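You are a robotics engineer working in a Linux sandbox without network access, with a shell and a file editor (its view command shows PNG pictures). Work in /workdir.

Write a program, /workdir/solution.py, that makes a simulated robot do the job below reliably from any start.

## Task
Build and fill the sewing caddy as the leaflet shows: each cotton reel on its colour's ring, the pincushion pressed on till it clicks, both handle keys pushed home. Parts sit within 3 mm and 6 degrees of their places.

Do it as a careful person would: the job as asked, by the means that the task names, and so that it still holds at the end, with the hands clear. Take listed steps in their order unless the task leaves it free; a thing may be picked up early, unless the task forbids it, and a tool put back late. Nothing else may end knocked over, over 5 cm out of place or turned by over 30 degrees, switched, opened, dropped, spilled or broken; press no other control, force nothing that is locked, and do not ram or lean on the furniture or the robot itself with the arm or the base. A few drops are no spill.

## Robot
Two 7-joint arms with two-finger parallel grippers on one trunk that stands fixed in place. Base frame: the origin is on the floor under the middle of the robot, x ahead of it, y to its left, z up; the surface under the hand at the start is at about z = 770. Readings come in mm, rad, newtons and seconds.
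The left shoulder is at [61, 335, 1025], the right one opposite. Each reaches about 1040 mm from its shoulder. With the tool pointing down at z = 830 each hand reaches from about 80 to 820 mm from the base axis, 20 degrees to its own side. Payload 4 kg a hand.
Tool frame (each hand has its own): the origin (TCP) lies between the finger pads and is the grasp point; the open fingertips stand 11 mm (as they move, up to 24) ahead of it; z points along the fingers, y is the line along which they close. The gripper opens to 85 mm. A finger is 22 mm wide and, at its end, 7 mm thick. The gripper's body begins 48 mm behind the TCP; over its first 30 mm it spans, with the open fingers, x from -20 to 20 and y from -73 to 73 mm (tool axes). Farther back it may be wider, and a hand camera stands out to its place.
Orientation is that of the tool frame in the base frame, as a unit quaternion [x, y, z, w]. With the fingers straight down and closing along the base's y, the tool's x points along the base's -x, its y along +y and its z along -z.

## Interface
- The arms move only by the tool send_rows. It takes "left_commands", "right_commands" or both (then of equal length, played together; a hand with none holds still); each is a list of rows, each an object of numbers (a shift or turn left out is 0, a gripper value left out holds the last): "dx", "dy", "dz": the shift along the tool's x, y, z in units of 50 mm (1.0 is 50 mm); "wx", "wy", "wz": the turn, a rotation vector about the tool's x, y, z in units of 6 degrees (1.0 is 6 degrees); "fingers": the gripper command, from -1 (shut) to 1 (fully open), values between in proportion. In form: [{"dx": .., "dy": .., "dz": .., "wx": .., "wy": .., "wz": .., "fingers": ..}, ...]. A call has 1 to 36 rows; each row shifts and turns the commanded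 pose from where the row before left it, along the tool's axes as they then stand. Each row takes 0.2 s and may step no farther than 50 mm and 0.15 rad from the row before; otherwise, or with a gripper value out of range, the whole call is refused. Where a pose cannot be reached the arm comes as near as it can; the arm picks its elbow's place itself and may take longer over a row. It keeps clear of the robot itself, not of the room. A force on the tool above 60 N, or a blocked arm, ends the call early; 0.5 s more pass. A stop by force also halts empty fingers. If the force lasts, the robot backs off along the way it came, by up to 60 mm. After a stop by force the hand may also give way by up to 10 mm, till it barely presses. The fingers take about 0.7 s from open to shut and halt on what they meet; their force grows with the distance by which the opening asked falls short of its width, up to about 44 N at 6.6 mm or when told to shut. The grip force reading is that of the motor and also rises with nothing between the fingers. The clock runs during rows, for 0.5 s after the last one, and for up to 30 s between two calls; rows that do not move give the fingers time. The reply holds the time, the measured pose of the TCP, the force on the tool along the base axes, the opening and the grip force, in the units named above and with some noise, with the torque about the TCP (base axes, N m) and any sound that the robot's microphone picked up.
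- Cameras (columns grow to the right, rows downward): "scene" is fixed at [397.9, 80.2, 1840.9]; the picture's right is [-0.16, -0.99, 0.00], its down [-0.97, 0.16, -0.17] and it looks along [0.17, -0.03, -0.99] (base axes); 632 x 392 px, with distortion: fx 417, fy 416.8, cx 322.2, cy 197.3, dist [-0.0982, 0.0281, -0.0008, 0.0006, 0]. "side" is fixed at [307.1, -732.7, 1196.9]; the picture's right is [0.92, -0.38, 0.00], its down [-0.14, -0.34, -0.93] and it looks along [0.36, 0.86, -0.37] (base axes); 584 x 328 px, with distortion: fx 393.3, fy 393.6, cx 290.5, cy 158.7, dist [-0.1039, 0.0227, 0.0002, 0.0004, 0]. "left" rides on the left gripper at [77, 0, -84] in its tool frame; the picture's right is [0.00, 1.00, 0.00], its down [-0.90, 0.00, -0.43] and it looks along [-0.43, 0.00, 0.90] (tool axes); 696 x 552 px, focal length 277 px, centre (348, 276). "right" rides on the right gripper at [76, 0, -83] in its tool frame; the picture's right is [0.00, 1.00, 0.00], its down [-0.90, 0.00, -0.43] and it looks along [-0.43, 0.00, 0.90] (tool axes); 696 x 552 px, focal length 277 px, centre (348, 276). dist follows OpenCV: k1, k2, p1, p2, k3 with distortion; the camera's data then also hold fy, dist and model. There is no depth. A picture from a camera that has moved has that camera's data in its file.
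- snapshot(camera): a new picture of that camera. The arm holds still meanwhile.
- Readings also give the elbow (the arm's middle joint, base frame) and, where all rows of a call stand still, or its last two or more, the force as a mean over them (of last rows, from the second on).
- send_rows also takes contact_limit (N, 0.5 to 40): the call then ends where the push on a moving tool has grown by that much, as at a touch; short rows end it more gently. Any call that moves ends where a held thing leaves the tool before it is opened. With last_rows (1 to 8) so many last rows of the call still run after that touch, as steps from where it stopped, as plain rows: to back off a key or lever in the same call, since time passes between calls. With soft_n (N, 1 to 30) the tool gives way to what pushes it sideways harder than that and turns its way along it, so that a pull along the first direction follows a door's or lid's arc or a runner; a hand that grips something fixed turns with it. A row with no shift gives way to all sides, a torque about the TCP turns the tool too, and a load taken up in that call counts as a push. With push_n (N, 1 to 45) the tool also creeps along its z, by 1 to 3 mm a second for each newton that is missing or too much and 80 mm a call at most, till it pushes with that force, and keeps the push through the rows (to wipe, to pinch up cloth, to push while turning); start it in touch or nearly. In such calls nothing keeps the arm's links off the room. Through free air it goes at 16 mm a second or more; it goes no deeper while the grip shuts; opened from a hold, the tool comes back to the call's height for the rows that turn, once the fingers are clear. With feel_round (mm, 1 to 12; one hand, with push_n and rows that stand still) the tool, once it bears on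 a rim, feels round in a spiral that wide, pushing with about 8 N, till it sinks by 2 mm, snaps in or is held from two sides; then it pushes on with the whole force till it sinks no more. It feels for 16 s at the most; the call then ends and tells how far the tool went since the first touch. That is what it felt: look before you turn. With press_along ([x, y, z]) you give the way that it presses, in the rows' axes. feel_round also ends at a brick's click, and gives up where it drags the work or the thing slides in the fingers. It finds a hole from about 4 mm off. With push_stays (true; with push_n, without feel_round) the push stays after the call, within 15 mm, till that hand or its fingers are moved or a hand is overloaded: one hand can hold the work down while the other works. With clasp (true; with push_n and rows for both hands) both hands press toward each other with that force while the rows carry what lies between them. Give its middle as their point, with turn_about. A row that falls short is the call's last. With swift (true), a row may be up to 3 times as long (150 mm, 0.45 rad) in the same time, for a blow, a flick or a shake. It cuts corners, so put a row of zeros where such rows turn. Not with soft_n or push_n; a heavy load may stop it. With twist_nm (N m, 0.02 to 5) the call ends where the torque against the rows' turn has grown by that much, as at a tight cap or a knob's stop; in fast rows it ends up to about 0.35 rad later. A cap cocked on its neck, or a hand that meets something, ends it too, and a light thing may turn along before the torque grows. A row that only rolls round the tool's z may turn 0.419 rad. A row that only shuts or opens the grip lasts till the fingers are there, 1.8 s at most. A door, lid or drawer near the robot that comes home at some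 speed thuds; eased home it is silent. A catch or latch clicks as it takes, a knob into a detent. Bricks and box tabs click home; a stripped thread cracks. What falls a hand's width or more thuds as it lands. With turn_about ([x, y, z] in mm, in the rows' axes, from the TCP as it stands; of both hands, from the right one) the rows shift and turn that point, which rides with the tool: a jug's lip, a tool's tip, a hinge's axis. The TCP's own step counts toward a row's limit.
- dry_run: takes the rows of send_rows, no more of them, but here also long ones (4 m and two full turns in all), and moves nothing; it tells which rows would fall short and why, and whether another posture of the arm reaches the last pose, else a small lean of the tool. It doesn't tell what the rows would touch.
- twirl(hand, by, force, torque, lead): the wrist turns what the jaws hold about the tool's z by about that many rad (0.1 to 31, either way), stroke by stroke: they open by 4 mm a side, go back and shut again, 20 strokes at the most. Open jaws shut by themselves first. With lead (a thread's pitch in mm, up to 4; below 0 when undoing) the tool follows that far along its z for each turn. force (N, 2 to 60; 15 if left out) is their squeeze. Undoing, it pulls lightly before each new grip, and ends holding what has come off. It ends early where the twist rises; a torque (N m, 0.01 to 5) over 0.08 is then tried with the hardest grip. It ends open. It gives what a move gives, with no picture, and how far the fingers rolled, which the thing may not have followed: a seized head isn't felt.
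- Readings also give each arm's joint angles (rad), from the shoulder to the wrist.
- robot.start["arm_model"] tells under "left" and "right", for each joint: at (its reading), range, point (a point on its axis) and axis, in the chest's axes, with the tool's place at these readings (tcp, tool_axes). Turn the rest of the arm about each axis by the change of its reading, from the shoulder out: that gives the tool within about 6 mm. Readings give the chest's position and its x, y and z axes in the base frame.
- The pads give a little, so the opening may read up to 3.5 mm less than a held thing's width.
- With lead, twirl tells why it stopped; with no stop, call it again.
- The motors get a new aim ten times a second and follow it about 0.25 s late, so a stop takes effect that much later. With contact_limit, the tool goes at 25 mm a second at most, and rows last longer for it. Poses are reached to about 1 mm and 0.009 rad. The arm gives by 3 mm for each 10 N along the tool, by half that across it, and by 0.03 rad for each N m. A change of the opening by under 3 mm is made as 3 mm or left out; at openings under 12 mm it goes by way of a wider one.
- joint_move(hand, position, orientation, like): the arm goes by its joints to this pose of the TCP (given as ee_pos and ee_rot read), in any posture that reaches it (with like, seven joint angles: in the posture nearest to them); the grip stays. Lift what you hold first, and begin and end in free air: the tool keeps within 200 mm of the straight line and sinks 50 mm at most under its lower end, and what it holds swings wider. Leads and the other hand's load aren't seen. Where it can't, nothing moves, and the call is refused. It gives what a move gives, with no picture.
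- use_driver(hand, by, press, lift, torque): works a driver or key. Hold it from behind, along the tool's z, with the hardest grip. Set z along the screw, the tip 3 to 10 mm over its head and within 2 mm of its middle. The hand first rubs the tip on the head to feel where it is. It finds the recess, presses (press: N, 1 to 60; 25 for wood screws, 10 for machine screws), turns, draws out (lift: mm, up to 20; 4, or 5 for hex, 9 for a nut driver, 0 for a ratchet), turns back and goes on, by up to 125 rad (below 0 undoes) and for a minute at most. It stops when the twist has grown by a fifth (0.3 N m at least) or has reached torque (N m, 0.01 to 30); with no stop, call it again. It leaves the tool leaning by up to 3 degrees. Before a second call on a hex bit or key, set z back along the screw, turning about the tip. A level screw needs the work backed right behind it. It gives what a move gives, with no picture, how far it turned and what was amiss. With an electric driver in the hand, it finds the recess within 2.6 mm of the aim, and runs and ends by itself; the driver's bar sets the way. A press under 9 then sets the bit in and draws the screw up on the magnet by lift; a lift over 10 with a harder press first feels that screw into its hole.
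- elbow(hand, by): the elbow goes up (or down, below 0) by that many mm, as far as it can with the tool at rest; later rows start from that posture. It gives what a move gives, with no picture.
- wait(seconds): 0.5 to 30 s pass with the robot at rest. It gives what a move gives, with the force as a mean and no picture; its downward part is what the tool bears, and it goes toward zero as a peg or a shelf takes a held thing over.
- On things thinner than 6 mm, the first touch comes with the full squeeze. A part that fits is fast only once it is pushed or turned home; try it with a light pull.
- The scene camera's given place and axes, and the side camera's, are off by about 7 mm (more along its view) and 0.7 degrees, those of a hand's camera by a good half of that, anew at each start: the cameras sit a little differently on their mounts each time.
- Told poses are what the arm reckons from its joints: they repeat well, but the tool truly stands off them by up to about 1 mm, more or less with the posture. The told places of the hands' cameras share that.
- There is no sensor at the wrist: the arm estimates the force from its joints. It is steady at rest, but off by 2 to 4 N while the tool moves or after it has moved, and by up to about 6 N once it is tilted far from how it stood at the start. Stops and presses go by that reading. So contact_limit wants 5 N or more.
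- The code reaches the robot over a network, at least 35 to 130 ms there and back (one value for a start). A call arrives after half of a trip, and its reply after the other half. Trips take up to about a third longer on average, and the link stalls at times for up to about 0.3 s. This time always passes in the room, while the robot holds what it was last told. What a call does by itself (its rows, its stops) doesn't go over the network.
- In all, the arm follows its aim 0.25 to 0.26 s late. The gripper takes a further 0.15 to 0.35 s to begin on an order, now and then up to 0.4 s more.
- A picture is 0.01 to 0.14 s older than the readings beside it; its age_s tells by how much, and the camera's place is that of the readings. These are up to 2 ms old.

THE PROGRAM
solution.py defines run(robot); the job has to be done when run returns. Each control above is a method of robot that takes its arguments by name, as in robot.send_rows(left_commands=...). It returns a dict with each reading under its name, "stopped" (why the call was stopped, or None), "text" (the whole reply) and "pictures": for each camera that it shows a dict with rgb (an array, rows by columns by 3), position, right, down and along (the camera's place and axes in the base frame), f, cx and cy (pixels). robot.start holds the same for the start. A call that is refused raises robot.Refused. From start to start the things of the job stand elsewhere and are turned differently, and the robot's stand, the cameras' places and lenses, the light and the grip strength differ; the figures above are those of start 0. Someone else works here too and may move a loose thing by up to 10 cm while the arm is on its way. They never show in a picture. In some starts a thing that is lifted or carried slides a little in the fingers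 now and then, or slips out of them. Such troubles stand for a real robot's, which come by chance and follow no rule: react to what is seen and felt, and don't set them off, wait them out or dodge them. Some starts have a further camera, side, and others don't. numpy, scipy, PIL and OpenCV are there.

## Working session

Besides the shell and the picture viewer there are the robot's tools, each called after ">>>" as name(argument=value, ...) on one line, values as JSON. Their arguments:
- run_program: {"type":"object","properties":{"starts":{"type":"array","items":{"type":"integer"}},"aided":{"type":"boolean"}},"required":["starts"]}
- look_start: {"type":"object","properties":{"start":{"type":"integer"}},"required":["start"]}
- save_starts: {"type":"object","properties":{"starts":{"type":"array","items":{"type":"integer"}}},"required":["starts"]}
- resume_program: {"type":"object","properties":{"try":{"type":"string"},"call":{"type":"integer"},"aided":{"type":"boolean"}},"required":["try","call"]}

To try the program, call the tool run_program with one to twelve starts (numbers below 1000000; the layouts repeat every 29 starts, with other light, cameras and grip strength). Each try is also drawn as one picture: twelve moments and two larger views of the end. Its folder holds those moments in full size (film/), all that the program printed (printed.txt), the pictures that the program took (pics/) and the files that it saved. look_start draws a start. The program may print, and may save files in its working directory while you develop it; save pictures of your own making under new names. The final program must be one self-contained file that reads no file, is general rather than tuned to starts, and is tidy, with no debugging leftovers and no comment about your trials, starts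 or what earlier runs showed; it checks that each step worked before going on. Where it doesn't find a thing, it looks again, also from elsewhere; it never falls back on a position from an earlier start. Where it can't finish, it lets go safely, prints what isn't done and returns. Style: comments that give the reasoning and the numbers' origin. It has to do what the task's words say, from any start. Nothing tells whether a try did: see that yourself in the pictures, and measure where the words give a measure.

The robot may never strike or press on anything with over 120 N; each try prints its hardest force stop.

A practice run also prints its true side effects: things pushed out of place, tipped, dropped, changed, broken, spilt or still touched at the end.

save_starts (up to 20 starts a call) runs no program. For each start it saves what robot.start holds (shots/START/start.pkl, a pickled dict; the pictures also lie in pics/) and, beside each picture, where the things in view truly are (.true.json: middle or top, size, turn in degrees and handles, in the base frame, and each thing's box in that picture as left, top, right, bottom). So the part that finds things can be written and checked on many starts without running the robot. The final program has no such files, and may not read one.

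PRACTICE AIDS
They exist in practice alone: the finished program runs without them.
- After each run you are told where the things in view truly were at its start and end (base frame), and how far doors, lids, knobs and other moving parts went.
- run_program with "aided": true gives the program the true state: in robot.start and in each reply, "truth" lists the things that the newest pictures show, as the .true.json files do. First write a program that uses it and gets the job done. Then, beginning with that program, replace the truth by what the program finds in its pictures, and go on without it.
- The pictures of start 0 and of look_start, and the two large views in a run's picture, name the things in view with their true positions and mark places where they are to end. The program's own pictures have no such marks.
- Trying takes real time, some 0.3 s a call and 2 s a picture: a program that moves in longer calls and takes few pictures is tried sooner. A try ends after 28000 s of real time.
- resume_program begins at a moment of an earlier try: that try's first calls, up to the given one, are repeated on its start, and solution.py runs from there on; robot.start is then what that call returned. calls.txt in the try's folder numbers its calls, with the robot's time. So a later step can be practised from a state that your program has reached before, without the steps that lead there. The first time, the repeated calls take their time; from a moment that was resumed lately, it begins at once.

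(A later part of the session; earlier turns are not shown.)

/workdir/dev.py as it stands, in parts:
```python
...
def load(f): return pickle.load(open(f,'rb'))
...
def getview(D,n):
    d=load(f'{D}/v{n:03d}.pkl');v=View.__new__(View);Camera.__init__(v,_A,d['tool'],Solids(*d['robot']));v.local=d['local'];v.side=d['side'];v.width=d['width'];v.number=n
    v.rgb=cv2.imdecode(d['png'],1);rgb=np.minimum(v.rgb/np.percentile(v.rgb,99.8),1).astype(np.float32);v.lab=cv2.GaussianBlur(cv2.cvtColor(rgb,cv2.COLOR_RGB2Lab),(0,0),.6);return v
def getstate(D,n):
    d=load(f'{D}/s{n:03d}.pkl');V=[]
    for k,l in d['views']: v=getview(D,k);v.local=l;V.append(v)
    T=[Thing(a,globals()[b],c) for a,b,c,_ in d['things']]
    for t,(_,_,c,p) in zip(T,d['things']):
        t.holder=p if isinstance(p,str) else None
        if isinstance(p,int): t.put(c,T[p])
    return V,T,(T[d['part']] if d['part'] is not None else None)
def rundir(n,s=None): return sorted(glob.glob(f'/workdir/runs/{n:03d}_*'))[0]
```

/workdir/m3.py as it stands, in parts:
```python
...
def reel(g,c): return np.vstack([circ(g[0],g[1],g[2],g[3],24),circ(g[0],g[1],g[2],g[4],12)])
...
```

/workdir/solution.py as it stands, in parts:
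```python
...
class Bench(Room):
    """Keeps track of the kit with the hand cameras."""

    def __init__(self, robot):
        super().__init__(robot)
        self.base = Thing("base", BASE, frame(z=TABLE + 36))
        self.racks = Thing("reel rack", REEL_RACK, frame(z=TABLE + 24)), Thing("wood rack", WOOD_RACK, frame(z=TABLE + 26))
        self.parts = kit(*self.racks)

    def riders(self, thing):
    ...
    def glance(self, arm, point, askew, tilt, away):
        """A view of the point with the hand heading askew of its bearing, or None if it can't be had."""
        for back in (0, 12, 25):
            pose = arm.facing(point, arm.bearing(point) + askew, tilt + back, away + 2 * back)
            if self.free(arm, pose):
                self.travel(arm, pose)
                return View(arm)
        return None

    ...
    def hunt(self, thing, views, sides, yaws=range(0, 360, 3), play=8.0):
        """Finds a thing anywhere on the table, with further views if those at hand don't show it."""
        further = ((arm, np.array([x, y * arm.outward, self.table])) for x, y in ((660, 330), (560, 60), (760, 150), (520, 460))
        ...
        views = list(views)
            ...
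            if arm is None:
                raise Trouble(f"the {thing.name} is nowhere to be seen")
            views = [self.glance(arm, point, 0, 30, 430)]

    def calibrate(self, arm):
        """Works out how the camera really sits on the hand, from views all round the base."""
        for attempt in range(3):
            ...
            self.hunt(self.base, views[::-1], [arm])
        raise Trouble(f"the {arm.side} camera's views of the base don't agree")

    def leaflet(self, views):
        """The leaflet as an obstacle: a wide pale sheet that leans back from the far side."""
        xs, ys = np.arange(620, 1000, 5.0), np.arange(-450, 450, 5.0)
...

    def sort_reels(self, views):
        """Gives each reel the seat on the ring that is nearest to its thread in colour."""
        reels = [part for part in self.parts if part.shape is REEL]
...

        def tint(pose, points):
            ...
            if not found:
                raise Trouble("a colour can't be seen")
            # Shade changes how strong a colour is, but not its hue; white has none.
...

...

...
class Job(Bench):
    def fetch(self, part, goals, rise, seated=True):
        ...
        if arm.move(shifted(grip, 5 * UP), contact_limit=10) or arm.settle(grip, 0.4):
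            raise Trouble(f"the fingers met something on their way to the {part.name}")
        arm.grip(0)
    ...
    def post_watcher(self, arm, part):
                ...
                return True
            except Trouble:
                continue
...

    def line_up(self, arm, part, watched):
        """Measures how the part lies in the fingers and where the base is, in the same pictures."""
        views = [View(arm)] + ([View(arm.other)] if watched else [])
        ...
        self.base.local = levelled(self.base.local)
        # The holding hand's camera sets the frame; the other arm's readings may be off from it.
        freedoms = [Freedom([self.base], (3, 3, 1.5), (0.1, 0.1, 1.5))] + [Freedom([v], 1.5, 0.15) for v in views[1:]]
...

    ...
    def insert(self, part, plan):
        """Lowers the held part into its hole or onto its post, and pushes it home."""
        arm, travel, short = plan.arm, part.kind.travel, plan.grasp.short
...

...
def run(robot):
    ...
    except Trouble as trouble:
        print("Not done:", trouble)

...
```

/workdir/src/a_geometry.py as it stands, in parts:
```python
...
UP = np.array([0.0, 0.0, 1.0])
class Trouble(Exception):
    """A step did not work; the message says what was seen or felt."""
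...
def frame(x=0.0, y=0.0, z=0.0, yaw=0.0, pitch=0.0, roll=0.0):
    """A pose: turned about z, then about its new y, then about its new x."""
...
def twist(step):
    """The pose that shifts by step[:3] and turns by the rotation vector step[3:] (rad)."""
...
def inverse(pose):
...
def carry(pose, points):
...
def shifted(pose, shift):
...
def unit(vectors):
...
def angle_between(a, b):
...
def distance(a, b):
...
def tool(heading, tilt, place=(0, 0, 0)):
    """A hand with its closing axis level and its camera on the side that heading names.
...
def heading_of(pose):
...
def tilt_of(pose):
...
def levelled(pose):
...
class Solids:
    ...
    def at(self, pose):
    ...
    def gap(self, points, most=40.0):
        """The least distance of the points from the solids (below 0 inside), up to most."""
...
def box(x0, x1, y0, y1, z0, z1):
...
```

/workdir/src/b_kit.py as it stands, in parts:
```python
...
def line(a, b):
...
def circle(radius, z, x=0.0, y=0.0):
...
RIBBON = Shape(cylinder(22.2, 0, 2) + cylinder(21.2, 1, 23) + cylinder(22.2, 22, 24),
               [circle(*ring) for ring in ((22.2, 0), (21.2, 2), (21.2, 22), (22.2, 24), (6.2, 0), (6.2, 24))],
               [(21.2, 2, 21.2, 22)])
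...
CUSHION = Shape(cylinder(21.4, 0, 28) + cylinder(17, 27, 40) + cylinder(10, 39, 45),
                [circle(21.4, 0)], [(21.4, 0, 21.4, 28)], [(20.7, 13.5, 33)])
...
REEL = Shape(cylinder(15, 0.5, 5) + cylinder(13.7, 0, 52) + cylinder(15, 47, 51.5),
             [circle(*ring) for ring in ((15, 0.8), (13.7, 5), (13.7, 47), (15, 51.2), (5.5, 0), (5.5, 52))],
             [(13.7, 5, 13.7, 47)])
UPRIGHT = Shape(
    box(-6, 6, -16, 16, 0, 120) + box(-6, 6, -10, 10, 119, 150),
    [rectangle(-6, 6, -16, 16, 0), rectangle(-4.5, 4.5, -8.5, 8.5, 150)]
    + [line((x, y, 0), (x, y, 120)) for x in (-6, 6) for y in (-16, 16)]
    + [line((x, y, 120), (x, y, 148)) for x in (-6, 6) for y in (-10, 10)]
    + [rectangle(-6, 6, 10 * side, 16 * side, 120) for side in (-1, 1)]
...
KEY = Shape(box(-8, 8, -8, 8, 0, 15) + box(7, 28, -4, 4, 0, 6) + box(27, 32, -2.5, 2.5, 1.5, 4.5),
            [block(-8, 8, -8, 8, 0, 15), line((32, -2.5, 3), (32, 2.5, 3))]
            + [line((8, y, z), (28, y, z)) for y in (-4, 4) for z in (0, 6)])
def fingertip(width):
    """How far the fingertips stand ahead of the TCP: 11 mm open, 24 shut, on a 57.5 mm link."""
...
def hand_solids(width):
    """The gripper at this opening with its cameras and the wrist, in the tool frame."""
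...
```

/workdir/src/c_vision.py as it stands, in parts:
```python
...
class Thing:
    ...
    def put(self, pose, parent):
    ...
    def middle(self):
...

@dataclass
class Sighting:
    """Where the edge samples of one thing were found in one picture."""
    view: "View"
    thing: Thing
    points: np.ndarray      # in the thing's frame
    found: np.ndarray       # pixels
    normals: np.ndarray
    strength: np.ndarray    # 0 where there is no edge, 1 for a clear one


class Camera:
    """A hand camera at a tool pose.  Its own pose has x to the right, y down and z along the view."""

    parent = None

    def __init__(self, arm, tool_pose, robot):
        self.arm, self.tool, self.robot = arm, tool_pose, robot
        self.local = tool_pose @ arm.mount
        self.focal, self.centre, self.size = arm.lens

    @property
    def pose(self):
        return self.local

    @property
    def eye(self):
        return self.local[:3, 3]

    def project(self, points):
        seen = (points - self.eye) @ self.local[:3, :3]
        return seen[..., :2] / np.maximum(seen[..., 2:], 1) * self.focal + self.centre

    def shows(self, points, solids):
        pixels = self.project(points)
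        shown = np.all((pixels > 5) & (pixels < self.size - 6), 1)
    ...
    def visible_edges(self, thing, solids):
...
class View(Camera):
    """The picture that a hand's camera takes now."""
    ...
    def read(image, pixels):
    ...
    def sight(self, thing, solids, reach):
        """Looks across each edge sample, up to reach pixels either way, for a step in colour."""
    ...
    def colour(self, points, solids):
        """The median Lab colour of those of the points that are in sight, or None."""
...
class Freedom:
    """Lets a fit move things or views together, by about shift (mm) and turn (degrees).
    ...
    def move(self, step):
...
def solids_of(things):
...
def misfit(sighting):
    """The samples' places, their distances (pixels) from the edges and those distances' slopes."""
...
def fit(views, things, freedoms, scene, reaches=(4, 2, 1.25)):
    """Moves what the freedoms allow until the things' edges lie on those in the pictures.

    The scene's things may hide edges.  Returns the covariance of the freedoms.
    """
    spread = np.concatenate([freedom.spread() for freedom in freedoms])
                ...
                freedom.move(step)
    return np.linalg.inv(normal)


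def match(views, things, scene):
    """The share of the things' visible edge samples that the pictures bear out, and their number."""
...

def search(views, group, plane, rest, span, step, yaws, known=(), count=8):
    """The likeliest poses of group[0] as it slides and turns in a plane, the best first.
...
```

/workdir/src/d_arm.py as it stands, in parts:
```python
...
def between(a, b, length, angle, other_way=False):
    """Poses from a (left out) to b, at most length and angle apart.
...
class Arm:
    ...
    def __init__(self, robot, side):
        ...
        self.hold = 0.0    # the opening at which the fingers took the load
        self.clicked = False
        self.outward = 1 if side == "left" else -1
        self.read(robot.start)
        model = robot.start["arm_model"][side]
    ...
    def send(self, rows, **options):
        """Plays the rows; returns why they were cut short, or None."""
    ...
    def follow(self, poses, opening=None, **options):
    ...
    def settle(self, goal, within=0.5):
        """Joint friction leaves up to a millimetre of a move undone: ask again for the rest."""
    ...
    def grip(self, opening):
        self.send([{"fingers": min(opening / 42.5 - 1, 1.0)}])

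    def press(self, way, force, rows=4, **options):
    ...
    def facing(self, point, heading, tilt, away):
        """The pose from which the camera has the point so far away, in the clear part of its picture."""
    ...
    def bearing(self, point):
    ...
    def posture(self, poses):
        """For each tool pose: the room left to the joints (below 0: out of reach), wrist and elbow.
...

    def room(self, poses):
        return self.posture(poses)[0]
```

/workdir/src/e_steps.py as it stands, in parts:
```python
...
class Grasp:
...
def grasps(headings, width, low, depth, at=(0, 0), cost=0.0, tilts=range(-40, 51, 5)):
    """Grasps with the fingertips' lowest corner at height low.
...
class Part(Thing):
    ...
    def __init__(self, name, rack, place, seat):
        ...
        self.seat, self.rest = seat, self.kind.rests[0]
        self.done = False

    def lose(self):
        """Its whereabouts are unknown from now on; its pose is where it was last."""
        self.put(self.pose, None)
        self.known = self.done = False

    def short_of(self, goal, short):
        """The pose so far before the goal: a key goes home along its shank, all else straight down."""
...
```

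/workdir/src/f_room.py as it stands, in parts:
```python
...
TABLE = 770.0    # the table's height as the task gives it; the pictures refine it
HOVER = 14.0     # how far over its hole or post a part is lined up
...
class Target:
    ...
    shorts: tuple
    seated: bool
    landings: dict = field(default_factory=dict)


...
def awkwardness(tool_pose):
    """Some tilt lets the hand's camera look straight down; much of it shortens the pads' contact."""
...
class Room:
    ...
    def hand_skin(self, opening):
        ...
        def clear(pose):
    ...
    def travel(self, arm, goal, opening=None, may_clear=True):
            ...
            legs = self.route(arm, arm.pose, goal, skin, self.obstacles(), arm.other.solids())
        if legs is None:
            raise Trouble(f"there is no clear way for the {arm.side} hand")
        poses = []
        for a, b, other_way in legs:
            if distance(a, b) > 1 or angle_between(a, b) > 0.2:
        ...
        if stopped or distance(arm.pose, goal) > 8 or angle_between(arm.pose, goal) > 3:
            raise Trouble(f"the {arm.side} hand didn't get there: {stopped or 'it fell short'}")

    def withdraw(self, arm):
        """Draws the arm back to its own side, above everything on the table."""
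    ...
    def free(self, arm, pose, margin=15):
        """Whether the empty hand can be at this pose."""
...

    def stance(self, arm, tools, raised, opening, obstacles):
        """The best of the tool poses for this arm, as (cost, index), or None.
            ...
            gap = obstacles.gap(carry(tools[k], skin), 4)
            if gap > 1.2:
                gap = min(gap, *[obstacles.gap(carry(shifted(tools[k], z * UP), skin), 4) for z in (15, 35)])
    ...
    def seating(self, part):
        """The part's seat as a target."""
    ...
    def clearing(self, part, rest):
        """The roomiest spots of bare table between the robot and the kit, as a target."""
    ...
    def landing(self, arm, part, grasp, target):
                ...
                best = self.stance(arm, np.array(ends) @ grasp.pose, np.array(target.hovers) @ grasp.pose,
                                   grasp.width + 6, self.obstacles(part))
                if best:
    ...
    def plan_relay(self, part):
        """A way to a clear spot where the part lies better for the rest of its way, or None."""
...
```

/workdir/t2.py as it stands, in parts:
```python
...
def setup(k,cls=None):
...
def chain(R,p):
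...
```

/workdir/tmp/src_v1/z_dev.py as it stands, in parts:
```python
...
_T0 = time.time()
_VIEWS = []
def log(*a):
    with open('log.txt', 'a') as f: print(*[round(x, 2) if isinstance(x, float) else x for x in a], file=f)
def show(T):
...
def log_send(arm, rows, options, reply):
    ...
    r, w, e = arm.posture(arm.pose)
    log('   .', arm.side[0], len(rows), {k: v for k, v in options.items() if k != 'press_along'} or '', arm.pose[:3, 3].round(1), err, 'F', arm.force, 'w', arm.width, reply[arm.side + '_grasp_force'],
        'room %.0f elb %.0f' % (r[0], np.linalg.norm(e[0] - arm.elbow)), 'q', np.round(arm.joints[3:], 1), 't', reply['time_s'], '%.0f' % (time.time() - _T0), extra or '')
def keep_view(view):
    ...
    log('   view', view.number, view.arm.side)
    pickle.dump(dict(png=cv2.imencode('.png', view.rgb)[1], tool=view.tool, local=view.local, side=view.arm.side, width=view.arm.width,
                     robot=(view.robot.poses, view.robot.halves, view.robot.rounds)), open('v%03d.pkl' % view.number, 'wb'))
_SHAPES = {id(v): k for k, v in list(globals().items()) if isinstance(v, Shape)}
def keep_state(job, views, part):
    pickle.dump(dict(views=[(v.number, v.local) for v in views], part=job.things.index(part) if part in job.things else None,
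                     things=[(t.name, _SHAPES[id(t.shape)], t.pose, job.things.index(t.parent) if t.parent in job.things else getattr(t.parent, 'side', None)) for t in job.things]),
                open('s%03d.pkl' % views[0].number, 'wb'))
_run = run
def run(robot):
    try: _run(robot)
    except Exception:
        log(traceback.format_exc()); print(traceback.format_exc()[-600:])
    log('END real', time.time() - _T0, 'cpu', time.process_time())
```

```bash
cd /workdir; python - <<'E'
s=open('/workdir/src/c_vision.py').read()
old=s[s.index("def match(views"):s.index("def search(")]
new='''@dataclass
class Match:
    score: float    # the share of the visible edge samples that the pictures bear out
    count: int      # their number

    @property
    def evidence(self):
        """Above 0 where more samples lie on edges than chance would put there, about 3 in 10."""
        return self.count * (self.score - 0.3)

    def __repr__(self): return "%.2f/%d" % (self.score, self.count)  #dev


def match(views, things, scene):
    solids = solids_of(scene)
    sightings = filter(None, [view.sight(thing, solids, 1.5) for view in views for thing in things])
    borne = [np.minimum(2 * s.strength, 1) * np.exp(-(misfit(s)[1] / 0.9) ** 2) for s in sightings]
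    borne = np.concatenate(borne + [[]])
    return Match(float(borne.mean()) if len(borne) else 0.0, len(borne))


def choose(views, group, poses, scene, *play):
    """Fits group[0] from each of the poses and leaves it at the best; the rest ride on it."""
    thing, best = group[0], None
    for pose in poses:
        thing.put(pose, thing.parent)
        fit(views, group, [Freedom([thing], *play)], scene)
        found = match(views, group, scene)
        if best is None or found.evidence > best[0].evidence:
            best = found, thing.local
    found, thing.local = best
    return found


'''
s=s.replace(old,new)
s=s.replace('''    The scene's things may hide edges.  Returns the covariance of the freedoms.
''','''    The scene's things may hide edges.
''').replace('''    return np.linalg.inv(normal)
''','')
open('/workdir/src/c_vision.py','w').write(s)
s=open('/workdir/src/d_arm.py').read()
s=s.replace('''        self.send([{"fingers": min(opening / 42.5 - 1, 1.0)}])
''','''        row = {"fingers": min(opening / 42.5 - 1, 1.0)}
        if self.send([row]):
            self.send([row] * 5)
''')
s=s.replace('''        self.clicked = False
''','''        self.clicked = False
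        self.balked = []    # poses that it has failed to reach
''')
s=s.replace('''    def room(self, poses):
        return self.posture(poses)[0]
''','''    def room(self, poses):
        """As in posture, but none within 15 mm and 15 degrees of a pose that the arm has balked at."""
        poses = np.reshape(poses, (-1, 4, 4))
        room = self.posture(poses)[0]
        for pose in self.balked:
            near = np.linalg.norm((poses - pose)[:, :3, 3], axis=1) < 15
            near &= np.sum(poses[:, :3, :3] * pose[:3, :3], (1, 2)) > 1 + 2 * math.cos(math.radians(15))
            room[near] = np.minimum(room[near], -1)
        return room
''')
open('/workdir/src/d_arm.py','w').write(s)
s=open('/workdir/src/f_room.py').read()
s=s.replace('''    seated: bool
''','''    seated: bool
    margin: float = 1.2    # to be kept between the fingers and other things
''')
s=s.replace("def stance(self, arm, tools, raised, opening, obstacles):","def stance(self, arm, tools, raised, opening, obstacles, margin=1.2):").replace("if gap > 1.2","if gap > margin")
s=s.replace("grasp.width + 6, self.obstacles(part))","grasp.width + 6, self.obstacles(part), target.margin)")
s=s.replace('''        if legs is None:
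            raise Trouble(f"there is no clear way for the {arm.side} hand")
''','''        if legs is None:
            arm.balked.append(goal)
            raise Trouble(f"there is no clear way for the {arm.side} hand")
''').replace('''> 3:
            raise Trouble(f"the {arm.side} hand didn't''','''> 3:
            if not stopped:
                arm.balked.append(goal)
            raise Trouble(f"the {arm.side} hand didn't''')
open('/workdir/src/f_room.py','w').write(s)
s=open('/workdir/src/e_steps.py').read()
s=s.replace('''        self.done = False

''','''        self.done = False
        self.origin = None    # its pose and rest when it was last picked up
        self.target = None    # where it is being carried
        self.attempts = 0     # how often it has been offered to its seat in the present grasp

''',1)
s=s.replace('''    def short_of(self''','''    def pivot(self):
        """A frame in the part's middle whose z is up as the part rests."""
        pivot = inverse(self.rest.pose)
        pivot[:3, 3] = self.shape.middle
        return pivot

    def short_of(self''')
open('/workdir/src/e_steps.py','w').write(s)
E
cat > src/g_look.py <<'E'
# ---------------------------------------------------------------- finding the kit

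class Bench(Room):
    """Keeps track of the kit with the hand cameras."""

    def riders(self, thing):
        return [part for part in self.parts if part.parent is thing and part.known]

    def glance(self, arm, point, askew, tilt, away):
        """A view of the point with the hand heading askew of its bearing, or None if it can't be had."""
        for back in (0, 12, 25):
            pose = arm.facing(point, arm.bearing(point) + askew, tilt + back, away + 2 * back)
            if self.free(arm, pose):
                try:
                    self.travel(arm, pose)
                    return View(arm)
                except Trouble as trouble:
                    log("glance", trouble)  #dev
                    continue
        return None

    def hunt(self, thing, views, arms, yaws=range(0, 360, 3), play=1.0):
        """Finds a thing that stands level anywhere on the table, with further views if need be."""
        group = [thing] + self.riders(thing)
        known = [other for other in self.things if other not in group]
        further = ((arm, np.array([x, y * arm.outward, self.table]))
                   for x, y in ((660, 330), (560, 60), (760, 150), (520, 460)) for arm in arms)
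        before = thing.local
        while True:
            for view in filter(None, views):
                ahead = view.pose[:3, :3] @ [0, -0.45, 1]
                centre = view.eye + ahead * (self.table - view.eye[2]) / min(ahead[2], -0.6)
                poses = search([view], group, frame(*centre[:2], before[2, 3]), frame(), (240, 360), 3, yaws, known, 6)
                found = choose([view], group, poses, known + group, (8, 8, play), (0.1, 0.1, 5))
                log("hunt", thing.name, found, show(thing.pose))  #dev
                if found.score > 0.5 and found.count > 0.2 * len(thing.shape.edges) + 40:
                    thing.known = True
                    return
                thing.local = before
            arm, point = next(further, (None, None))
            if arm is None:
                raise Trouble(f"the {thing.name} is nowhere to be seen")
            views = [self.glance(arm, point, 0, 30, 430)]

    def calibrate(self, arm):
        """Works out how the camera really sits on the hand, from views all round the base."""
        for _ in range(3):
            views = [self.glance(arm, self.base.pose[:3, 3], *vantage) for vantage in (
                (55, 12, 320), (25, 42, 330), (0, 5, 370), (-25, 42, 330), (-60, 12, 320))]
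            views = [view for view in views if view]
            mount = Freedom(views, 6, 0.7)
            freedoms = [mount, Freedom([self.base], (10, 10, 6), (0.1, 0.1, 3))]
            fit(views, [self.base], freedoms + [Freedom([view], 0.25, 0.05) for view in views],
                [self.base], (14, 8, 4, 2, 1.25))
            scores = [match([view], [self.base], [self.base]).score for view in views]
            log("calibrate", arm.side, mount.moved * [1, 1, 1, 57.3, 57.3, 57.3], np.round(scores, 2), show(self.base.pose))  #dev
            if len(views) > 2 and min(scores) > 0.6:
                arm.mount = arm.mount @ twist(mount.moved)
                return
            self.hunt(self.base, views[::-1], [arm], play=8)
        raise Trouble(f"the {arm.side} camera's views of the base don't agree")

    def leaflet(self, views):
        """The leaflet as an obstacle: a wide pale sheet that leans back from the far side."""
        xs, ys = np.arange(620, 1000, 5.0), np.arange(-450, 450, 5.0)
        grid = np.stack(np.meshgrid(xs, ys, self.table, indexing="ij"), -1).reshape(-1, 3)
        pale = np.zeros(len(grid), bool)
        for view in views:
            lab = view.read(view.lab, view.project(grid).reshape(len(xs), -1, 2)).reshape(-1, 3)
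            pale |= (lab[:, 0] > 60) & (np.hypot(lab[:, 1], lab[:, 2]) < 16) & view.shows(grid, solids_of(self.things))
        rows = np.flatnonzero(pale.reshape(len(xs), -1).sum(1) > 30)
        edge = xs[rows[0]] - 10 if len(rows) else xs[-1] - 50
        log("leaflet", edge)  #dev
        return box(0, 80, -450, 450, 0, 330).at(frame(edge, 0, self.table, pitch=24))

    def sort_reels(self, views):
        """Gives each reel the seat on the ring that is nearest to its thread in colour."""
        reels = [part for part in self.parts if part.shape is REEL]
        seats, solids = [reel.seat for reel in reels], solids_of(self.things)

        def tint(pose, points):
            found = [view.colour(carry(pose, points), solids) for view in views]
            found = [lab for lab in found if lab is not None]
            if not found:
                raise Trouble("a colour can't be seen")
            # Shade changes how strong a colour is, but not its hue; white has none.
            _, a, b = np.median(found, 0)
            return np.array([a, b]) / max(math.hypot(a, b), 25)

        rings = np.array([tint(self.base.pose @ seat, circle(16.4, 0)[:, :3]) for seat in seats])
        threads = np.array([tint(reel.pose, np.vstack([circle(13.8, z)[:, :3] for z in (15, 28)])) for reel in reels])
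        unlike = np.linalg.norm(threads[:, None] - rings, axis=2)
        for i, j in zip(*linear_sum_assignment(unlike)):
            reels[i].seat = seats[j]
        log("colours", unlike[linear_sum_assignment(unlike)], [int(r.seat[0, 3]) for r in reels])  #dev

    def survey(self):
        """Finds the base, the racks and the parts, and calibrates both cameras on the base."""
        # Until all is found, the hands keep above the tallest part: a racked upright, 157 mm.
        self.fixed = box(200, 1500, -1200, 1200, 0, self.table + 160)
        for arm in self.arms:
            # Heading along the forearm, the camera is on the far side and the wrist can turn both ways.
            x, y, _ = arm.pose[:3, 3] - arm.elbow
            arm.follow(between(arm.pose, tool(math.degrees(math.atan2(y, x)), 0, arm.pose[:3, 3]), 45, 8))
        views = []
        for arm in self.arms[::-1]:
            self.travel(arm, tool(0, 30, (arm.shoulder[0] + 380, 230 * arm.outward, self.table + 310)))
            views.insert(0, View(arm))
        self.hunt(self.base, views, self.arms, play=8)
        for arm in self.arms:
            self.calibrate(arm)
        self.base.local = levelled(self.base.pose)
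        self.table = self.base.pose[2, 3] - 36
        for view in views:
            view.local = view.tool @ view.arm.mount
        for rack, order in zip(self.racks, (-1, 1)):
            rack.local[2, 3] += self.table - TABLE
            for part in self.parts:
                part.known |= part.parent is rack and part.shape is not UPRIGHT
            self.hunt(rack, views[::order], self.arms[::order])
        # An upright stands either in its socket or loose on the table.
        uprights = [part for part in self.parts if part.shape is UPRIGHT]
        views.append(self.glance(self.arms[0], carry(self.racks[1].pose, [-60, 40, 40]), 0, 40, 380))
        views = [view for view in views if view]
        for part in uprights:
            found = choose(views[::2], [part], [part.pose], self.things + [part], (1, 1, 0.5), (0.3, 0.3, 1))
            log("racked", found)  #dev
            part.known = found.score > 0.45
        for part in uprights:
            if not part.known:
                part.put(frame(z=self.table), None)
                self.hunt(part, views[::-1], self.arms, range(0, 180, 10), 0.5)
        self.sort_reels(views)
        self.fixed = box(200, 1500, -1200, 1200, 0, self.table) + self.leaflet(views)

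    def measure(self, thing, views):
        """Fits a thing to the views near where it should be."""
        if not isinstance(thing, Part):
            thing.local = levelled(thing.local)
            fit(views, [thing] + self.riders(thing), [Freedom([thing], (3, 3, 0.7), (0.1, 0.1, 1.5))], self.things)
            return match(views, [thing], self.things)
        if thing.parent and thing.local[2, 3] < -5:
            play = (0.3, 0.3, 0.1), (0.1, 0.1, 0.3)    # a socket holds its part
        else:
            play = (3, 3, 0.2), (0.1, 0.1, 3)
        return choose(views, [thing], [thing.pose], self.things, *play, thing.pivot())

    def review(self, views, focus):
        """Measures a part and what it stands on, and checks its neighbours.

        Someone may have moved any of them.  Returns whether one was found elsewhere.
        """
        moved = False
        for thing in self.things:
            apart = np.linalg.norm(thing.skin()[:, :2] - focus.middle()[:2], axis=1).min()
            if thing.parent in (self.base, *self.arms) or apart > 130:
                continue
            local, pose = thing.local, thing.pose
            found = self.measure(thing, views)
            log("review", thing.name, found, show(thing.local)) if thing in (focus, focus.parent) or found.score < 0.3 and found.count > 19 else 0  #dev
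            missing = found.score < 0.27 and found.count >= (12 if thing is focus else 25)
            if missing or thing not in (focus, focus.parent):
                thing.local = local
            if missing and not isinstance(thing, Part):
                self.hunt(thing, views, [arm for arm in self.arms if not arm.load])
            elif missing and not self.spot(thing, views, thing.middle(), 125) and thing is focus:
                thing.lose()
                raise Trouble(f"the {thing.name} isn't where it was")
            moved |= distance(pose, thing.pose) > 5 or angle_between(pose, thing.pose) > 6
        keep_state(self, views, focus)  #dev
        return moved

    def spot(self, part, views, centre, span):
        """Searches the views for the part, standing or lying within span of the centre."""
        known = [thing for thing in self.things if thing is not part]
        obstacles, before = self.obstacles(part), (part.pose, part.parent, part.rest)
        radius = np.linalg.norm(part.shape.skin - part.shape.middle, axis=1).max()
        # It may have slid back to where it came from, or on into its seat.
        guesses = [([part.origin[0]], None, part.origin[1]),
                   ([part.short_of(self.base.pose @ part.seat, short) for short in np.arange(0, part.kind.travel, 5)],
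                    self.base, part.kind.rests[0])] if part.origin else []
        # The tops that it may lie on: the table, a rack or the pocket's floor, and the base.
        for rest, height in itertools.product(part.kind.rests, (0, 23, 36)):
            plane = frame(*centre[:2], self.table + height)
            yaws = np.arange(0, rest.period, min(10, math.degrees(4 / radius)))
            poses = search(views, [part], plane, rest.pose, (span, span), 2, yaws, known, 6) if rest.steady else []
            guesses.append(([pose for pose in poses if abs(obstacles.gap(carry(pose, part.shape.skin))) < 5], None, rest))
        best = Match(0, 0), *before
        for poses, parent, part.rest in guesses:
            if poses:
                found = choose(views, [part], poses, known + [part], (3, 3, 1.5), (2, 2, 4), part.pivot())
                log("   spot", part.name, found, show(part.pose)) if found.score > 0.35 else 0  #dev
                if found.score > 0.45 and found.evidence > max(best[0].evidence, 5):
                    best = found, part.pose, parent, part.rest
        found, pose, parent, part.rest = best
        part.put(pose, parent)
        part.known |= found.count > 0
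        log("SPOT", part.name, found, show(part.pose), part.kind.rests.index(part.rest))  #dev
        keep_state(self, views, part)  #dev
        return found.count > 0

    def seek(self, part):
        """Looks for a lost part: where it was last, then in ever farther places on the table."""
        last = part.middle()
        places = [np.array([x, y, 0]) for x in (400, 600, 780) for y in range(-500, 501, 200)]
        for x, y, _ in [last] + sorted(places, key=lambda place: np.linalg.norm((place - last)[:2])):
            arm, point = self.arms[int(y < 0)], np.array([x, y, self.table + 20])
            views = [view for view in (self.glance(arm, point, askew, 25, 290) for askew in (40, -40)) if view]
            if views and self.spot(part, views, point, 130):
                return
        raise Trouble(f"the {part.name} is nowhere to be seen")

    def post_watcher(self, watcher, part, along):
        """Brings a hand to where its camera best sees the part, if it can along the given line."""
        solids, holder = solids_of(self.things), watcher.other.solids()
        foot, across = part.pose[:3, 3], unit(np.cross(along, UP))
        poses = np.array([watcher.pose] + [watcher.facing(foot, heading, tilt, away) for heading in range(0, 360, 15)
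                                           for tilt in (45, 60, -40, -55) for away in (215, 260, 320)])
        obstacles, skin, rated = self.obstacles(), self.hand_skin(watcher.width), []
        for k in np.flatnonzero(watcher.room(poses) > 10):
            pose = poses[k]
            if obstacles.gap(carry(pose, skin[::3])) < 22 or self.apart(watcher, pose, skin, holder) < 45:
                continue
            camera = Camera(watcher, pose, holder + hand_solids(watcher.width).at(pose))
            points, ways = camera.visible_edges(part, solids)
            # How many pixels each edge moves for a millimetre across, and for one upward.
            rays = points - camera.eye
            slopes = unit(np.cross(rays, ways)) * camera.focal / np.linalg.norm(rays, axis=1, keepdims=True)
            worth = np.log(1 + np.sum((slopes @ across) ** 2)) + 0.3 * np.log(1 + np.sum(slopes[:, 2] ** 2))
            worth += 1.5 * abs(unit(foot - camera.eye) @ along)
            rated.append((worth + (0.6 if k == 0 else -angle_between(pose, watcher.pose) / 300), k))
        for _, k in sorted(rated, reverse=True)[:6]:
            try:
                if k:
                    self.travel(watcher, poses[k], may_clear=False)
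                return
            except Trouble as trouble:
                log("watcher", trouble)  #dev
                if watcher.other.load is not part.parent and not part.known:
                    raise

    def line_up(self, arm, part):
        """Measures how the part lies in the fingers and where the base is, in the same pictures."""
        self.post_watcher(arm.other, part, arm.pose[:3, 1])
        views = [View(arm), View(arm.other)]
        base = self.measure(self.base, views[:1])
        if base.score < 0.35 and base.count > 60:
            self.hunt(self.base, views, [arm.other])
            return
        # The holding hand's camera sets the frame; the other arm's readings may be off from it.
        freedoms = [Freedom([self.base], (3, 3, 1.5), (0.1, 0.1, 1.5)), Freedom(views[1:], 1.5, 0.3)]
        fit(views, [self.base], freedoms, self.things)
        # Between the pads a part can slide and turn only in their plane.
        pads = arm.pose @ frame(z=fingertip(arm.width) - 8, roll=90)
        nominal = part.local  #dev
        others = [thing for thing in self.things if thing is not part]
        slid = search(views, [part], pads, inverse(pads) @ part.pose, (20, 20), 1.5, range(-36, 37, 3), others, 3)
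        play = (1.5, 1.5, 0.3), (0.25, 0.25, 1.5), inverse(part.pose) @ pads
        held = choose(views, [part], [part.pose], self.things, *play)
        local = part.local
        if choose(views, [part], slid, self.things, *play).evidence < 1.1 * held.evidence + 3:
            part.local = local
        held = match(views, [part], self.things)
        log("line_up", part.name, "base", show(self.base.pose), [match([v], [self.base], self.things) for v in views], "held", show(inverse(pads) @ part.pose @ inverse(nominal) @ inverse(arm.pose) @ pads), "SLID" if part.local is not local else "", [match([v], [part], self.things) for v in views])  #dev
        keep_state(self, views, part)  #dev

    def proudness(self, part):
        """How far before its seat the pictures show the part; it counts as lost if they don't show it."""
        arm = min(self.arms, key=lambda arm: -distance(arm.pose, part.pose))
        camera = Camera(arm, arm.pose, arm.solids() + arm.other.solids())
        if len(camera.visible_edges(part, solids_of(self.things))[0]) < 15:
            self.post_watcher(arm, part, part.pose[:3, 1])
        views = [View(arm), View(arm.other)]
        fit(views, [self.base], [Freedom([view], 2, 0.3) for view in views], self.things)
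        seat, expected = self.base.pose @ part.seat, part.pose
        play = (2 if part.shape is KEY else 0.5, 0.5, 1 if part.shape is KEY else 2), (0.5, 0.5, 0.5)
        found = choose(views, [part], [expected], self.things, *play)
        local = part.local
        poses = [part.short_of(seat, short) for short in np.arange(0, part.kind.travel + 3, 4)]
        if choose(views, [part], poses, self.things, *play).evidence < 1.1 * found.evidence + 3:
            part.local = local
        found = match(views, [part], self.things)
        x, _, z = (inverse(seat) @ part.pose)[:3, 3]
        log("CHECK", part.name, [match([v], [part], self.things) for v in views], show(inverse(seat) @ part.pose))  #dev
        keep_state(self, views, part)  #dev
        proud = -x if part.shape is KEY else z
        part.put(part.short_of(seat, max(proud, 0)), self.base)
        if found.score < 0.27:
            part.lose()
            raise Trouble(f"the {part.name} isn't in its seat")
        return proud


E
cat > src/h_job.py <<'E'
# ---------------------------------------------------------------- putting it together

class Job(Bench):

    def approach(self, part, plan):
        """Brings the open hand over the part, looking twice; returns False if things have moved."""
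        arm, opening = plan.arm, plan.grasp.width + 10
        grip = part.pose @ plan.grasp.pose
        looks = [arm.facing(part.middle(), heading_of(grip), tilt_of(grip) + more, away)
                 for more in (0, 15) for away in (200, 240, 280, 330)]
        look = next((pose for pose in looks if self.free(arm, pose)), None)
        if look is not None:
            self.travel(arm, look, opening)
            if self.review([View(arm)], part):
                return False
        self.travel(arm, self.clear_of(part, part.pose @ plan.grasp.pose, opening), opening)
        return not self.review([View(arm)], part)

    def clear_of(self, part, pose, opening):
        """The hand's pose, raised till the fingertips are 12 mm over the part."""
        tips = carry(pose, [(x, 0, fingertip(opening)) for x in (-11, 11)])
        return shifted(pose, (part.skin()[:, 2].max() - tips[:, 2].min() + 12) * UP)

    def fetch(self, part):
        """Picks the part up with a grasp that also serves at its seat, or at a spot on the way."""
        plan = self.plan(part, part.pose, part.rest, self.seating(part)) or self.plan_relay(part)
        if plan is None:
            part.lose()
            raise Trouble(f"no hand can take the {part.name} as it lies")
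        arm, grasp = plan.arm, plan.grasp
        part.put(plan.pick, part.parent)
        log("plan", part.name, arm.side, "tilt", round(tilt_of(part.pose @ grasp.pose)), "w", grasp.width, "cost", round(plan.cost, 1), "head", round(heading_of(part.pose @ grasp.pose)), "" if plan.target.seated else "RELAY")  #dev
        if not self.approach(part, plan):
            return
        grip = part.pose @ grasp.pose
        if arm.move(shifted(grip, 4 * UP), contact_limit=10) or arm.settle(grip, 0.8):
            if distance(arm.pose, grip) > 4:
                arm.balked.append(grip)
                raise Trouble(f"the fingers met something on their way to the {part.name}")
            arm.move(shifted(arm.pose, 0.5 * UP))
        arm.grip(0)
        width = arm.width
        if not -4 < width - grasp.width < 2.5:
            arm.grip(grasp.width + 10)
            raise Trouble(f"the fingers closed to {width:.1f} mm on the {part.name}")
        part.origin, part.target, part.attempts = (part.pose, part.rest), plan.target, 0
        # The pads centre the part and square it to themselves; only their own plane is left open.
        offset = (inverse(arm.pose) @ grip)[:3, 3] * [1, 0, 1]
        part.local, part.parent = shifted(inverse(grasp.pose), offset), arm
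        arm.load, arm.hold, arm.clicked, arm.other.clicked = part, width, False, False
        obstacles = self.obstacles()
        lift = next((z for z in range(25, 75, 5) if obstacles.gap(part.skin() + z * UP) > 12), 75)
        arm.move(shifted(arm.pose, lift * UP), step=6)

    def deliver(self, part):
        """Offers the held part to its seat; if this grasp won't do for that, sets it down."""
        arm = part.parent
        grasp = Grasp(inverse(part.local), arm.hold)
        planned = [part.target] if not part.target.seated else [self.seating(part)] if part.attempts < 4 else []
        others = (self.clearing(part, rest) for rest in sorted(part.kind.rests, key=lambda rest: not rest.steady))
        for target in itertools.chain(planned, others):
            # The planned margin has to absorb how the part really lies in the fingers.
            target.margin = -0.3
            landing = self.landing(arm, part, grasp, target)
            if landing:
                break
        else:
            raise Trouble(f"there is no place to put the {part.name}")
        seat = inverse(self.base.pose) @ landing.goal
        self.travel(arm, landing.hover @ grasp.pose)
        self.line_up(arm, part)
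        goal = self.base.pose @ seat if target.seated else landing.goal
        before, now = landing.goal @ grasp.pose, goal @ inverse(part.local)
        if distance(before, now) > 8 or angle_between(before, now) > 4:
            return
        part.attempts += 1
        if not target.seated:
            self.set_down(arm, part, goal, target.rest, landing.short)
        elif part.shape is KEY:
            self.slide(arm, part, goal, landing.short)
        else:
            self.lower(arm, part, goal, landing.short)

    def let_go(self, arm, part, pose, parent, rest):
        arm.load = None
        part.put(pose, parent)
        part.rest = rest
        arm.grip(arm.width + 7)
        arm.move(self.clear_of(part, arm.pose, arm.width), step=8)

    def set_down(self, arm, part, goal, rest, short):
        down = goal @ inverse(part.local)
        arm.move(shifted(down, (short + 8) * UP), contact_limit=8)
        arm.move(shifted(down, (short or -4) * UP), step=1.5, contact_limit=5)
        self.let_go(arm, part, shifted(goal, (part.pose - goal)[:3, 3] * [1, 1, 0]), None, rest)

    def lower(self, arm, part, goal, short):
        """Lowers the held part into its hole or onto its post, and pushes it home."""
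        travel = part.kind.travel

        def over(height):
            return part.short_of(goal, height) @ inverse(part.local)

        def height():
            return (part.pose - goal)[2, 3]

        # Slowly through the mouth, so that a miss ends gently.
        mouth = over(travel - 3)
        (arm.move(over(travel + 7), contact_limit=8) or arm.settle(over(travel + 3))
         or arm.follow(between(arm.pose, mouth, 1.2, 3) + between(mouth, over(short - 1), 4, 3), contact_limit=6))
        log("DOWN", part.name, part.attempts, (part.pose - goal)[:3, 3], "short", short)  #dev
        if height() > short + 3:
            # A firmer push takes it off a chamfer.  After a miss, the hand also feels round.
            arm.press(-UP, 12, rows=3)
            if height() > travel - 3 and part.attempts > 1:
                arm.press(-UP, 10, feel_round=3)
            log("CAUGHT", (part.pose - goal)[:3, 3])  #dev
            if height() > travel - 3:
                arm.move(shifted(arm.pose, HOVER * UP))
                raise Trouble(f"the {part.name} missed its seat")
            arm.move(shifted(arm.pose, (short - 1 - height()) * UP), step=4, contact_limit=12)
        # The cushion's catch takes 15 to 25 N; the other parts only have to reach the bottom.
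        for force in () if short else (20, 27) if part.shape is CUSHION else (9,):
            if not arm.clicked:
                arm.press(-UP, force)
                log("PRESSED", part.name, force, height(), arm.force)  #dev
        self.let_go(arm, part, self.base.pose @ part.seat, self.base, part.kind.rests[0])

    def slide(self, arm, key, goal, short):
        """Sets the held key on the bar and slides it into the tenon as far as the fingers can go."""
        travel = key.kind.travel

        def before(back, height):
            return goal @ frame(-back, 0, height) @ inverse(key.local)

        # The hole's floor is flush with the bar, so a touch on the bar gives the height.
        (arm.move(before(travel + 3, 7), contact_limit=8) or arm.settle(before(travel + 3, 3))
         or arm.move(before(travel + 3, -3), step=0.8, contact_limit=6))
        level = (key.pose - goal)[2, 3] + 0.2
        arm.settle(before(travel + 1, level))
        arm.move(before(short, level), step=1.5, contact_limit=7)
        back = -(inverse(goal) @ key.pose)[0, 3]
        log("SLID", key.attempts, "level", level, (inverse(goal) @ key.pose)[:3, 3], "short", short, arm.force)  #dev
        # The first 4 mm of the shank taper; past them it is in the hole.
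        if back > travel - 5:
            arm.move(before(travel + 5, level))
            arm.move(before(travel + 5, HOVER))
            raise Trouble("the key missed its hole")
        self.let_go(arm, key, key.short_of(goal, back), self.base, key.kind.rests[0])

    def handle(self, part, offered, turns):
        """The easiest of the grasps on a seated part for either hand, as (arm, tool pose)."""
        best, seat = None, self.base.pose @ part.seat
        for grasp, arm in itertools.product(offered, self.arms):
            tools = seat @ np.array(turns) @ grasp.pose
            found = self.stance(arm, tools, frame(z=30) @ tools, grasp.width, self.obstacles(part), 0.5)
            cost = found and found[0] + awkwardness(tools[0]) + distance(arm.pose, tools[0]) / 200
            if found and (best is None or cost < best[0]):
                best = cost, arm, tools[found[1]]
        if best is None:
            raise Trouble(f"no hand can get at the {part.name} to push it home")
        return best[1:]

    def push(self, part, proud):
        """Presses on the top of a part that isn't quite down, or hasn't clicked."""
        # A post stands out of a reel or the ribbon spool: the fingertips go on either side of it.
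        opening = 14 if part.shape in (REEL, RIBBON) else 0
        top = part.shape.skin[:, 2].max()
        arm, pose = self.handle(part, grasps([0, 90], opening, top + max(proud, 0), 0, tilts=range(-15, 31, 5)), part.rest.alike)
        self.travel(arm, shifted(pose, 15 * UP), opening)
        arm.move(shifted(pose, -(proud + 3) * UP), step=2, contact_limit=7)
        for force in (22, 30, 38) if part.shape is CUSHION else (14,):
            if not arm.clicked:
                arm.press(-UP, force, rows=6)
                log("PUSHED", part.name, force, (arm.pose - pose)[2, 3] + proud, arm.force)  #dev
        arm.move(shifted(pose, 20 * UP))

    def pinch(self, key, proud):
        """Squeezes the key's head and the tenon together; a push from one side would shift the caddy."""
        # Head and tenon together are 28 mm thick; the shank, 6 mm high, passes under the fingertips.
        span = 28 + proud + 9
        arm, pose = self.handle(key, grasps([90, -90], span, 7.8, 4, (6 - proud / 2, 0)), [frame()])
        out = key.pose[:3, 0]
        self.travel(arm, shifted(pose, 26 * UP), span)
        if arm.move(shifted(pose, 4 * UP), contact_limit=8) or arm.settle(pose, 0.8):
            if distance(arm.pose, pose) > 3:
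                arm.balked.append(pose)
                raise Trouble("the fingers met something on their way to the key's head")
        # As the fingers close, the hand moves out so that the outer one stays just off the tenon.
        for width in np.linspace(span, 32, math.ceil((span - 32) / 5) + 1)[1:]:
            shift = (span - width) / 2 - 2.5
            arm.follow([shifted(pose, shift * out) @ frame(z=fingertip(span) - fingertip(width))] * 3, width)
        arm.grip(0)
        width = arm.width
        log("PINCH", width, arm.force)  #dev
        arm.grip(max(width, 28) + 8)
        arm.move(shifted(arm.pose, 28 * UP))
        key.local = key.seat
        if not 25 < width < 29.5:
            raise Trouble(f"key and tenon together measure {width:.1f} mm")

    def confirm(self, part):
        """Checks that a part is home, and sees to it if it isn't quite."""
        def home():
            return proud < 2 and (part.shape is not CUSHION or any(arm.clicked for arm in self.arms))

        proud = self.proudness(part)
        if not home() or part.shape is KEY:
            (self.pinch if part.shape is KEY else self.push)(part, max(proud, 0))
            # Pressed home, it may seem a millimetre farther off before it counts as stuck.
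            proud = self.proudness(part) - 1
        if not home():
            if part.shape is not KEY:
                part.put(part.pose, None)
            raise Trouble(f"the {part.name} won't go home")
        part.local, part.done = part.seat, True

    def recoil(self):
        """After trouble, lifts any hand that is down among the things."""
        for arm in self.arms:
            if self.obstacles().gap(carry(arm.pose, self.hand_skin(arm.width))) < 10:
                arm.move(shifted(arm.pose, 30 * UP), contact_limit=15)

    def complete(self, part):
        """Works on a part till it is home, each turn doing what its state asks for."""
        troubles, troubled = 0, False
        for arm in self.arms:
            arm.balked.clear()
        for _ in range(40):
            try:
                if troubled:
                    troubled = False
                    self.recoil()
                if not part.known:
                    self.seek(part)
                elif part.parent is self.base:
                    self.confirm(part)
                elif part.parent in self.arms:
                    self.deliver(part)
                else:
                    self.fetch(part)
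            except Trouble as trouble:
                print("Trouble:", trouble)
                log_trouble(self, trouble)  #dev
                troubles, troubled = troubles + 1, True
            if part.done:
                return
            if troubles == 10 or troubles == 3 and not part.known:  #dev
                break  #dev
        raise Trouble(f"the {part.name} can't be fitted")

    def build(self):
        self.survey()
        for step in self.steps:
            # The far seats first, so that no finished part is in the way to them.
            for part in sorted(step, key=lambda part: -(self.base.pose @ part.seat)[0, 3]):
                log("=====", part.name)  #dev
                self.complete(part)

    def finish(self):
        """Lets go of anything still held, on whatever is under it, and takes the hands away."""
        for arm in self.arms:
            try:
                if arm.load:
                    arm.move(shifted(arm.pose, -300 * UP), contact_limit=6)
                    self.let_go(arm, arm.load, arm.load.pose, None, arm.load.rest)
            except Trouble as trouble:
                print("Trouble:", trouble)
        for arm in sorted(self.arms, key=lambda arm: arm.pose[0, 3]) * 2:
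            try:
                self.withdraw(arm)
            except Trouble as trouble:
                print("Trouble:", trouble)


def run(robot):
    job = Job(robot)
    try:
        job.build()
    except (Trouble, robot.Refused) as trouble:
        print("Stopped:", trouble)
    job.finish()
    missing = [part.name for part in job.parts if not part.done]
    print("Not done: " + ", ".join(missing) if missing else "The caddy is built and filled.")
    log_end(job)  #dev
E
python - <<'E'
s=open('/workdir/src/g_look.py').read()
s=s.replace("if watcher.other.load is not part.parent and not part.known:","if not part.known:")
open('/workdir/src/g_look.py','w').write(s)
s=open('/workdir/src/z_dev.py').read()
s=s.replace("png=cv2.imencode('.png', view.rgb)[1], ","call=_CALLS[0], ")
s=s.replace("_VIEWS = []","_VIEWS = []\n_CALLS = [0]")
s=s.replace("log('   .', arm.side[0], len(rows),","extra = [x.replace(\"the force on the tool changed by as much as was asked; the commanded pose now lies on the row's line, as far along as the tool got\", 'CONTACT') for x in extra]\n    log('   .', _CALLS[0], arm.side[0], len(rows),")
old=s[s.index("def keep_state"):]
new='''def keep_state(job, views, part):
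    T = [job.base, *job.racks, *job.parts]
    pickle.dump(dict(views=[(v.number, v.local) for v in views], part=T.index(part), table=job.table, fixed=(job.fixed.poses, job.fixed.halves, job.fixed.rounds),
                     arms=[dict(mount=a.mount, hold=a.hold, load=T.index(a.load) if a.load else None, clicked=a.clicked) for a in job.arms],
                     more=[dict(known=t.known, **(dict(done=t.done, seat=t.seat, rest=t.kind.rests.index(t.rest), origin=t.origin and (t.origin[0], t.kind.rests.index(t.origin[1]))) if isinstance(t, Part) else {})) for t in T],
                     things=[(t.name, _SHAPES[id(t.shape)], t.pose, T.index(t.parent) if t.parent in T else getattr(t.parent, 'side', None)) for t in T]),
                open('s%03d.pkl' % views[0].number if views else 'x%03d.pkl' % _CALLS[0], 'wb'))
def log_trouble(job, trouble):
    log('TROUBLE', trouble, 'call', _CALLS[0])
    keep_state(job, [], job.parts[0])
    if 'slipped' in str(trouble):
        job.arms[0].robot.snapshot(camera='scene')
def log_end(job):
    log('RESULT', [p.name for p in job.parts if not p.done])
    job.fixed = box(200, 1500, -1200, 1200, 0, job.table)
    views = [v for v in (job.glance(arm, carry(job.base.pose, [0, 0, 40]), 0, 45, 330) for arm in job.arms) if v]
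    fit(views, [job.base], [Freedom([view], 2, 0.3) for view in views], job.things)
    log('FINAL', [(p.name[:3], match(views, [p], job.things)) for p in job.parts])
    keep_state(job, views, job.parts[0])
    job.finish()
class _Counted:
    def __init__(self, robot): self._r = robot
    def __getattr__(self, k):
        f = getattr(self._r, k)
        if k in ('start', 'Refused'): return f
        def g(*a, **kw):
            _CALLS[0] += 1
            return f(*a, **kw)
        return g
_run = run
def run(robot):
    try: _run(_Counted(robot))
    except Exception:
        log(traceback.format_exc()); print(traceback.format_exc()[-600:])
    log('END real', time.time() - _T0, 'cpu', time.process_time())
'''
s=s.replace(old,new)
open('/workdir/src/z_dev.py','w').write(s)
s=open('/workdir/dev.py').read()
s=s.replace("v.rgb=cv2.imdecode(d['png'],1);","v.rgb=cv2.imdecode(d['png'],1) if 'png' in d else cv2.imread(f\"{D}/pics/{d['call']:03d}_{d['side']}.png\")[:,:,::-1].copy();")
s=s.replace("    return V,T,(T[d['part']] if d['part'] is not None else None)","    p=T[d['part']] if d['part'] is not None else None\n    if 'more' in d: T=[t for t,m in zip(T,d['more']) if m['known'] or t is p]\n    return V,T,p")
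s=s.replace("def rundir(n,s=None): return sorted(glob.glob(f'/workdir/runs/{n:03d}_*'))[0]","def rundir(n,s=None): return sorted(glob.glob(f'/workdir/runs/{n:03d}_*'+('' if s is None else f'start{s}')))[0]")
open('/workdir/dev.py','w').write(s)
E
./build.sh; cat > t5.py <<'E'
# pinch / push reachability over all layouts
from t2 import *
for k in map(int,sys.argv[1:]):
    R=setup(k,Job);o=[]
    for step in R.steps:
      for p in sorted(step,key=lambda p:-(R.base.pose@p.seat)[0,3]):
        p.put(R.base.pose@p.seat,R.base)
        try:
            if p.shape is KEY: a,T=R.handle(p,grasps([90,-90],49,7.8,4,(0,0)),[frame()])
            else: a,T=R.handle(p,grasps([0,90],14 if p.shape in(REEL,RIBBON) else 0,p.shape.skin[:,2].max(),0,tilts=range(-15,31,5)),p.rest.alike)
            o.append(f'{p.name[:3]}:{a.side[0]}{tilt_of(T):.0f}')
        except Trouble: o.append(p.name[:3]+':NONE')
    print(k,' '.join(x for x in o if 'NONE' in x or 'key' in x),flush=True)
E
export OMP_NUM_THREADS=1; (timeout 500 python t5.py $(seq 0 14) > tmp/a.txt 2>&1 &  timeout 500 python t5.py $(seq 15 28) > tmp/b.txt 2>&1; wait); cat tmp/a.txt tmp/b.txt
```

```text
1800 solution.py
0 key:r30 key:l10
1 key:l10 key:l10
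2 key:r40 key:r10
3 key:r25 key:r10
4 key:l25 key:l10
5 key:r15 key:l10
6 key:l15 key:l10
7 key:r45 key:r20
8 key:l10 key:l10
9 key:r45 key:l10
10 key:l10 key:r10
11 key:l10 key:l10
12 key:r10 key:l10
13 key:l10 key:l20
14 key:NONE key:l20
15 key:l15 key:l15
16 key:r40 key:l10
17 key:r10 key:r10
18 key:r25 key:l10
19 key:l10 key:l20
20 key:r15 key:l10
21 key:l50 key:l10
22 key:r45 key:r10
23 key:l25 key:l10
24 key:l30 key:l10
25 key:r15 key:l10
26 key:r50 key:l10
27 key:l20 key:l10
28 key:l10 key:l10
```

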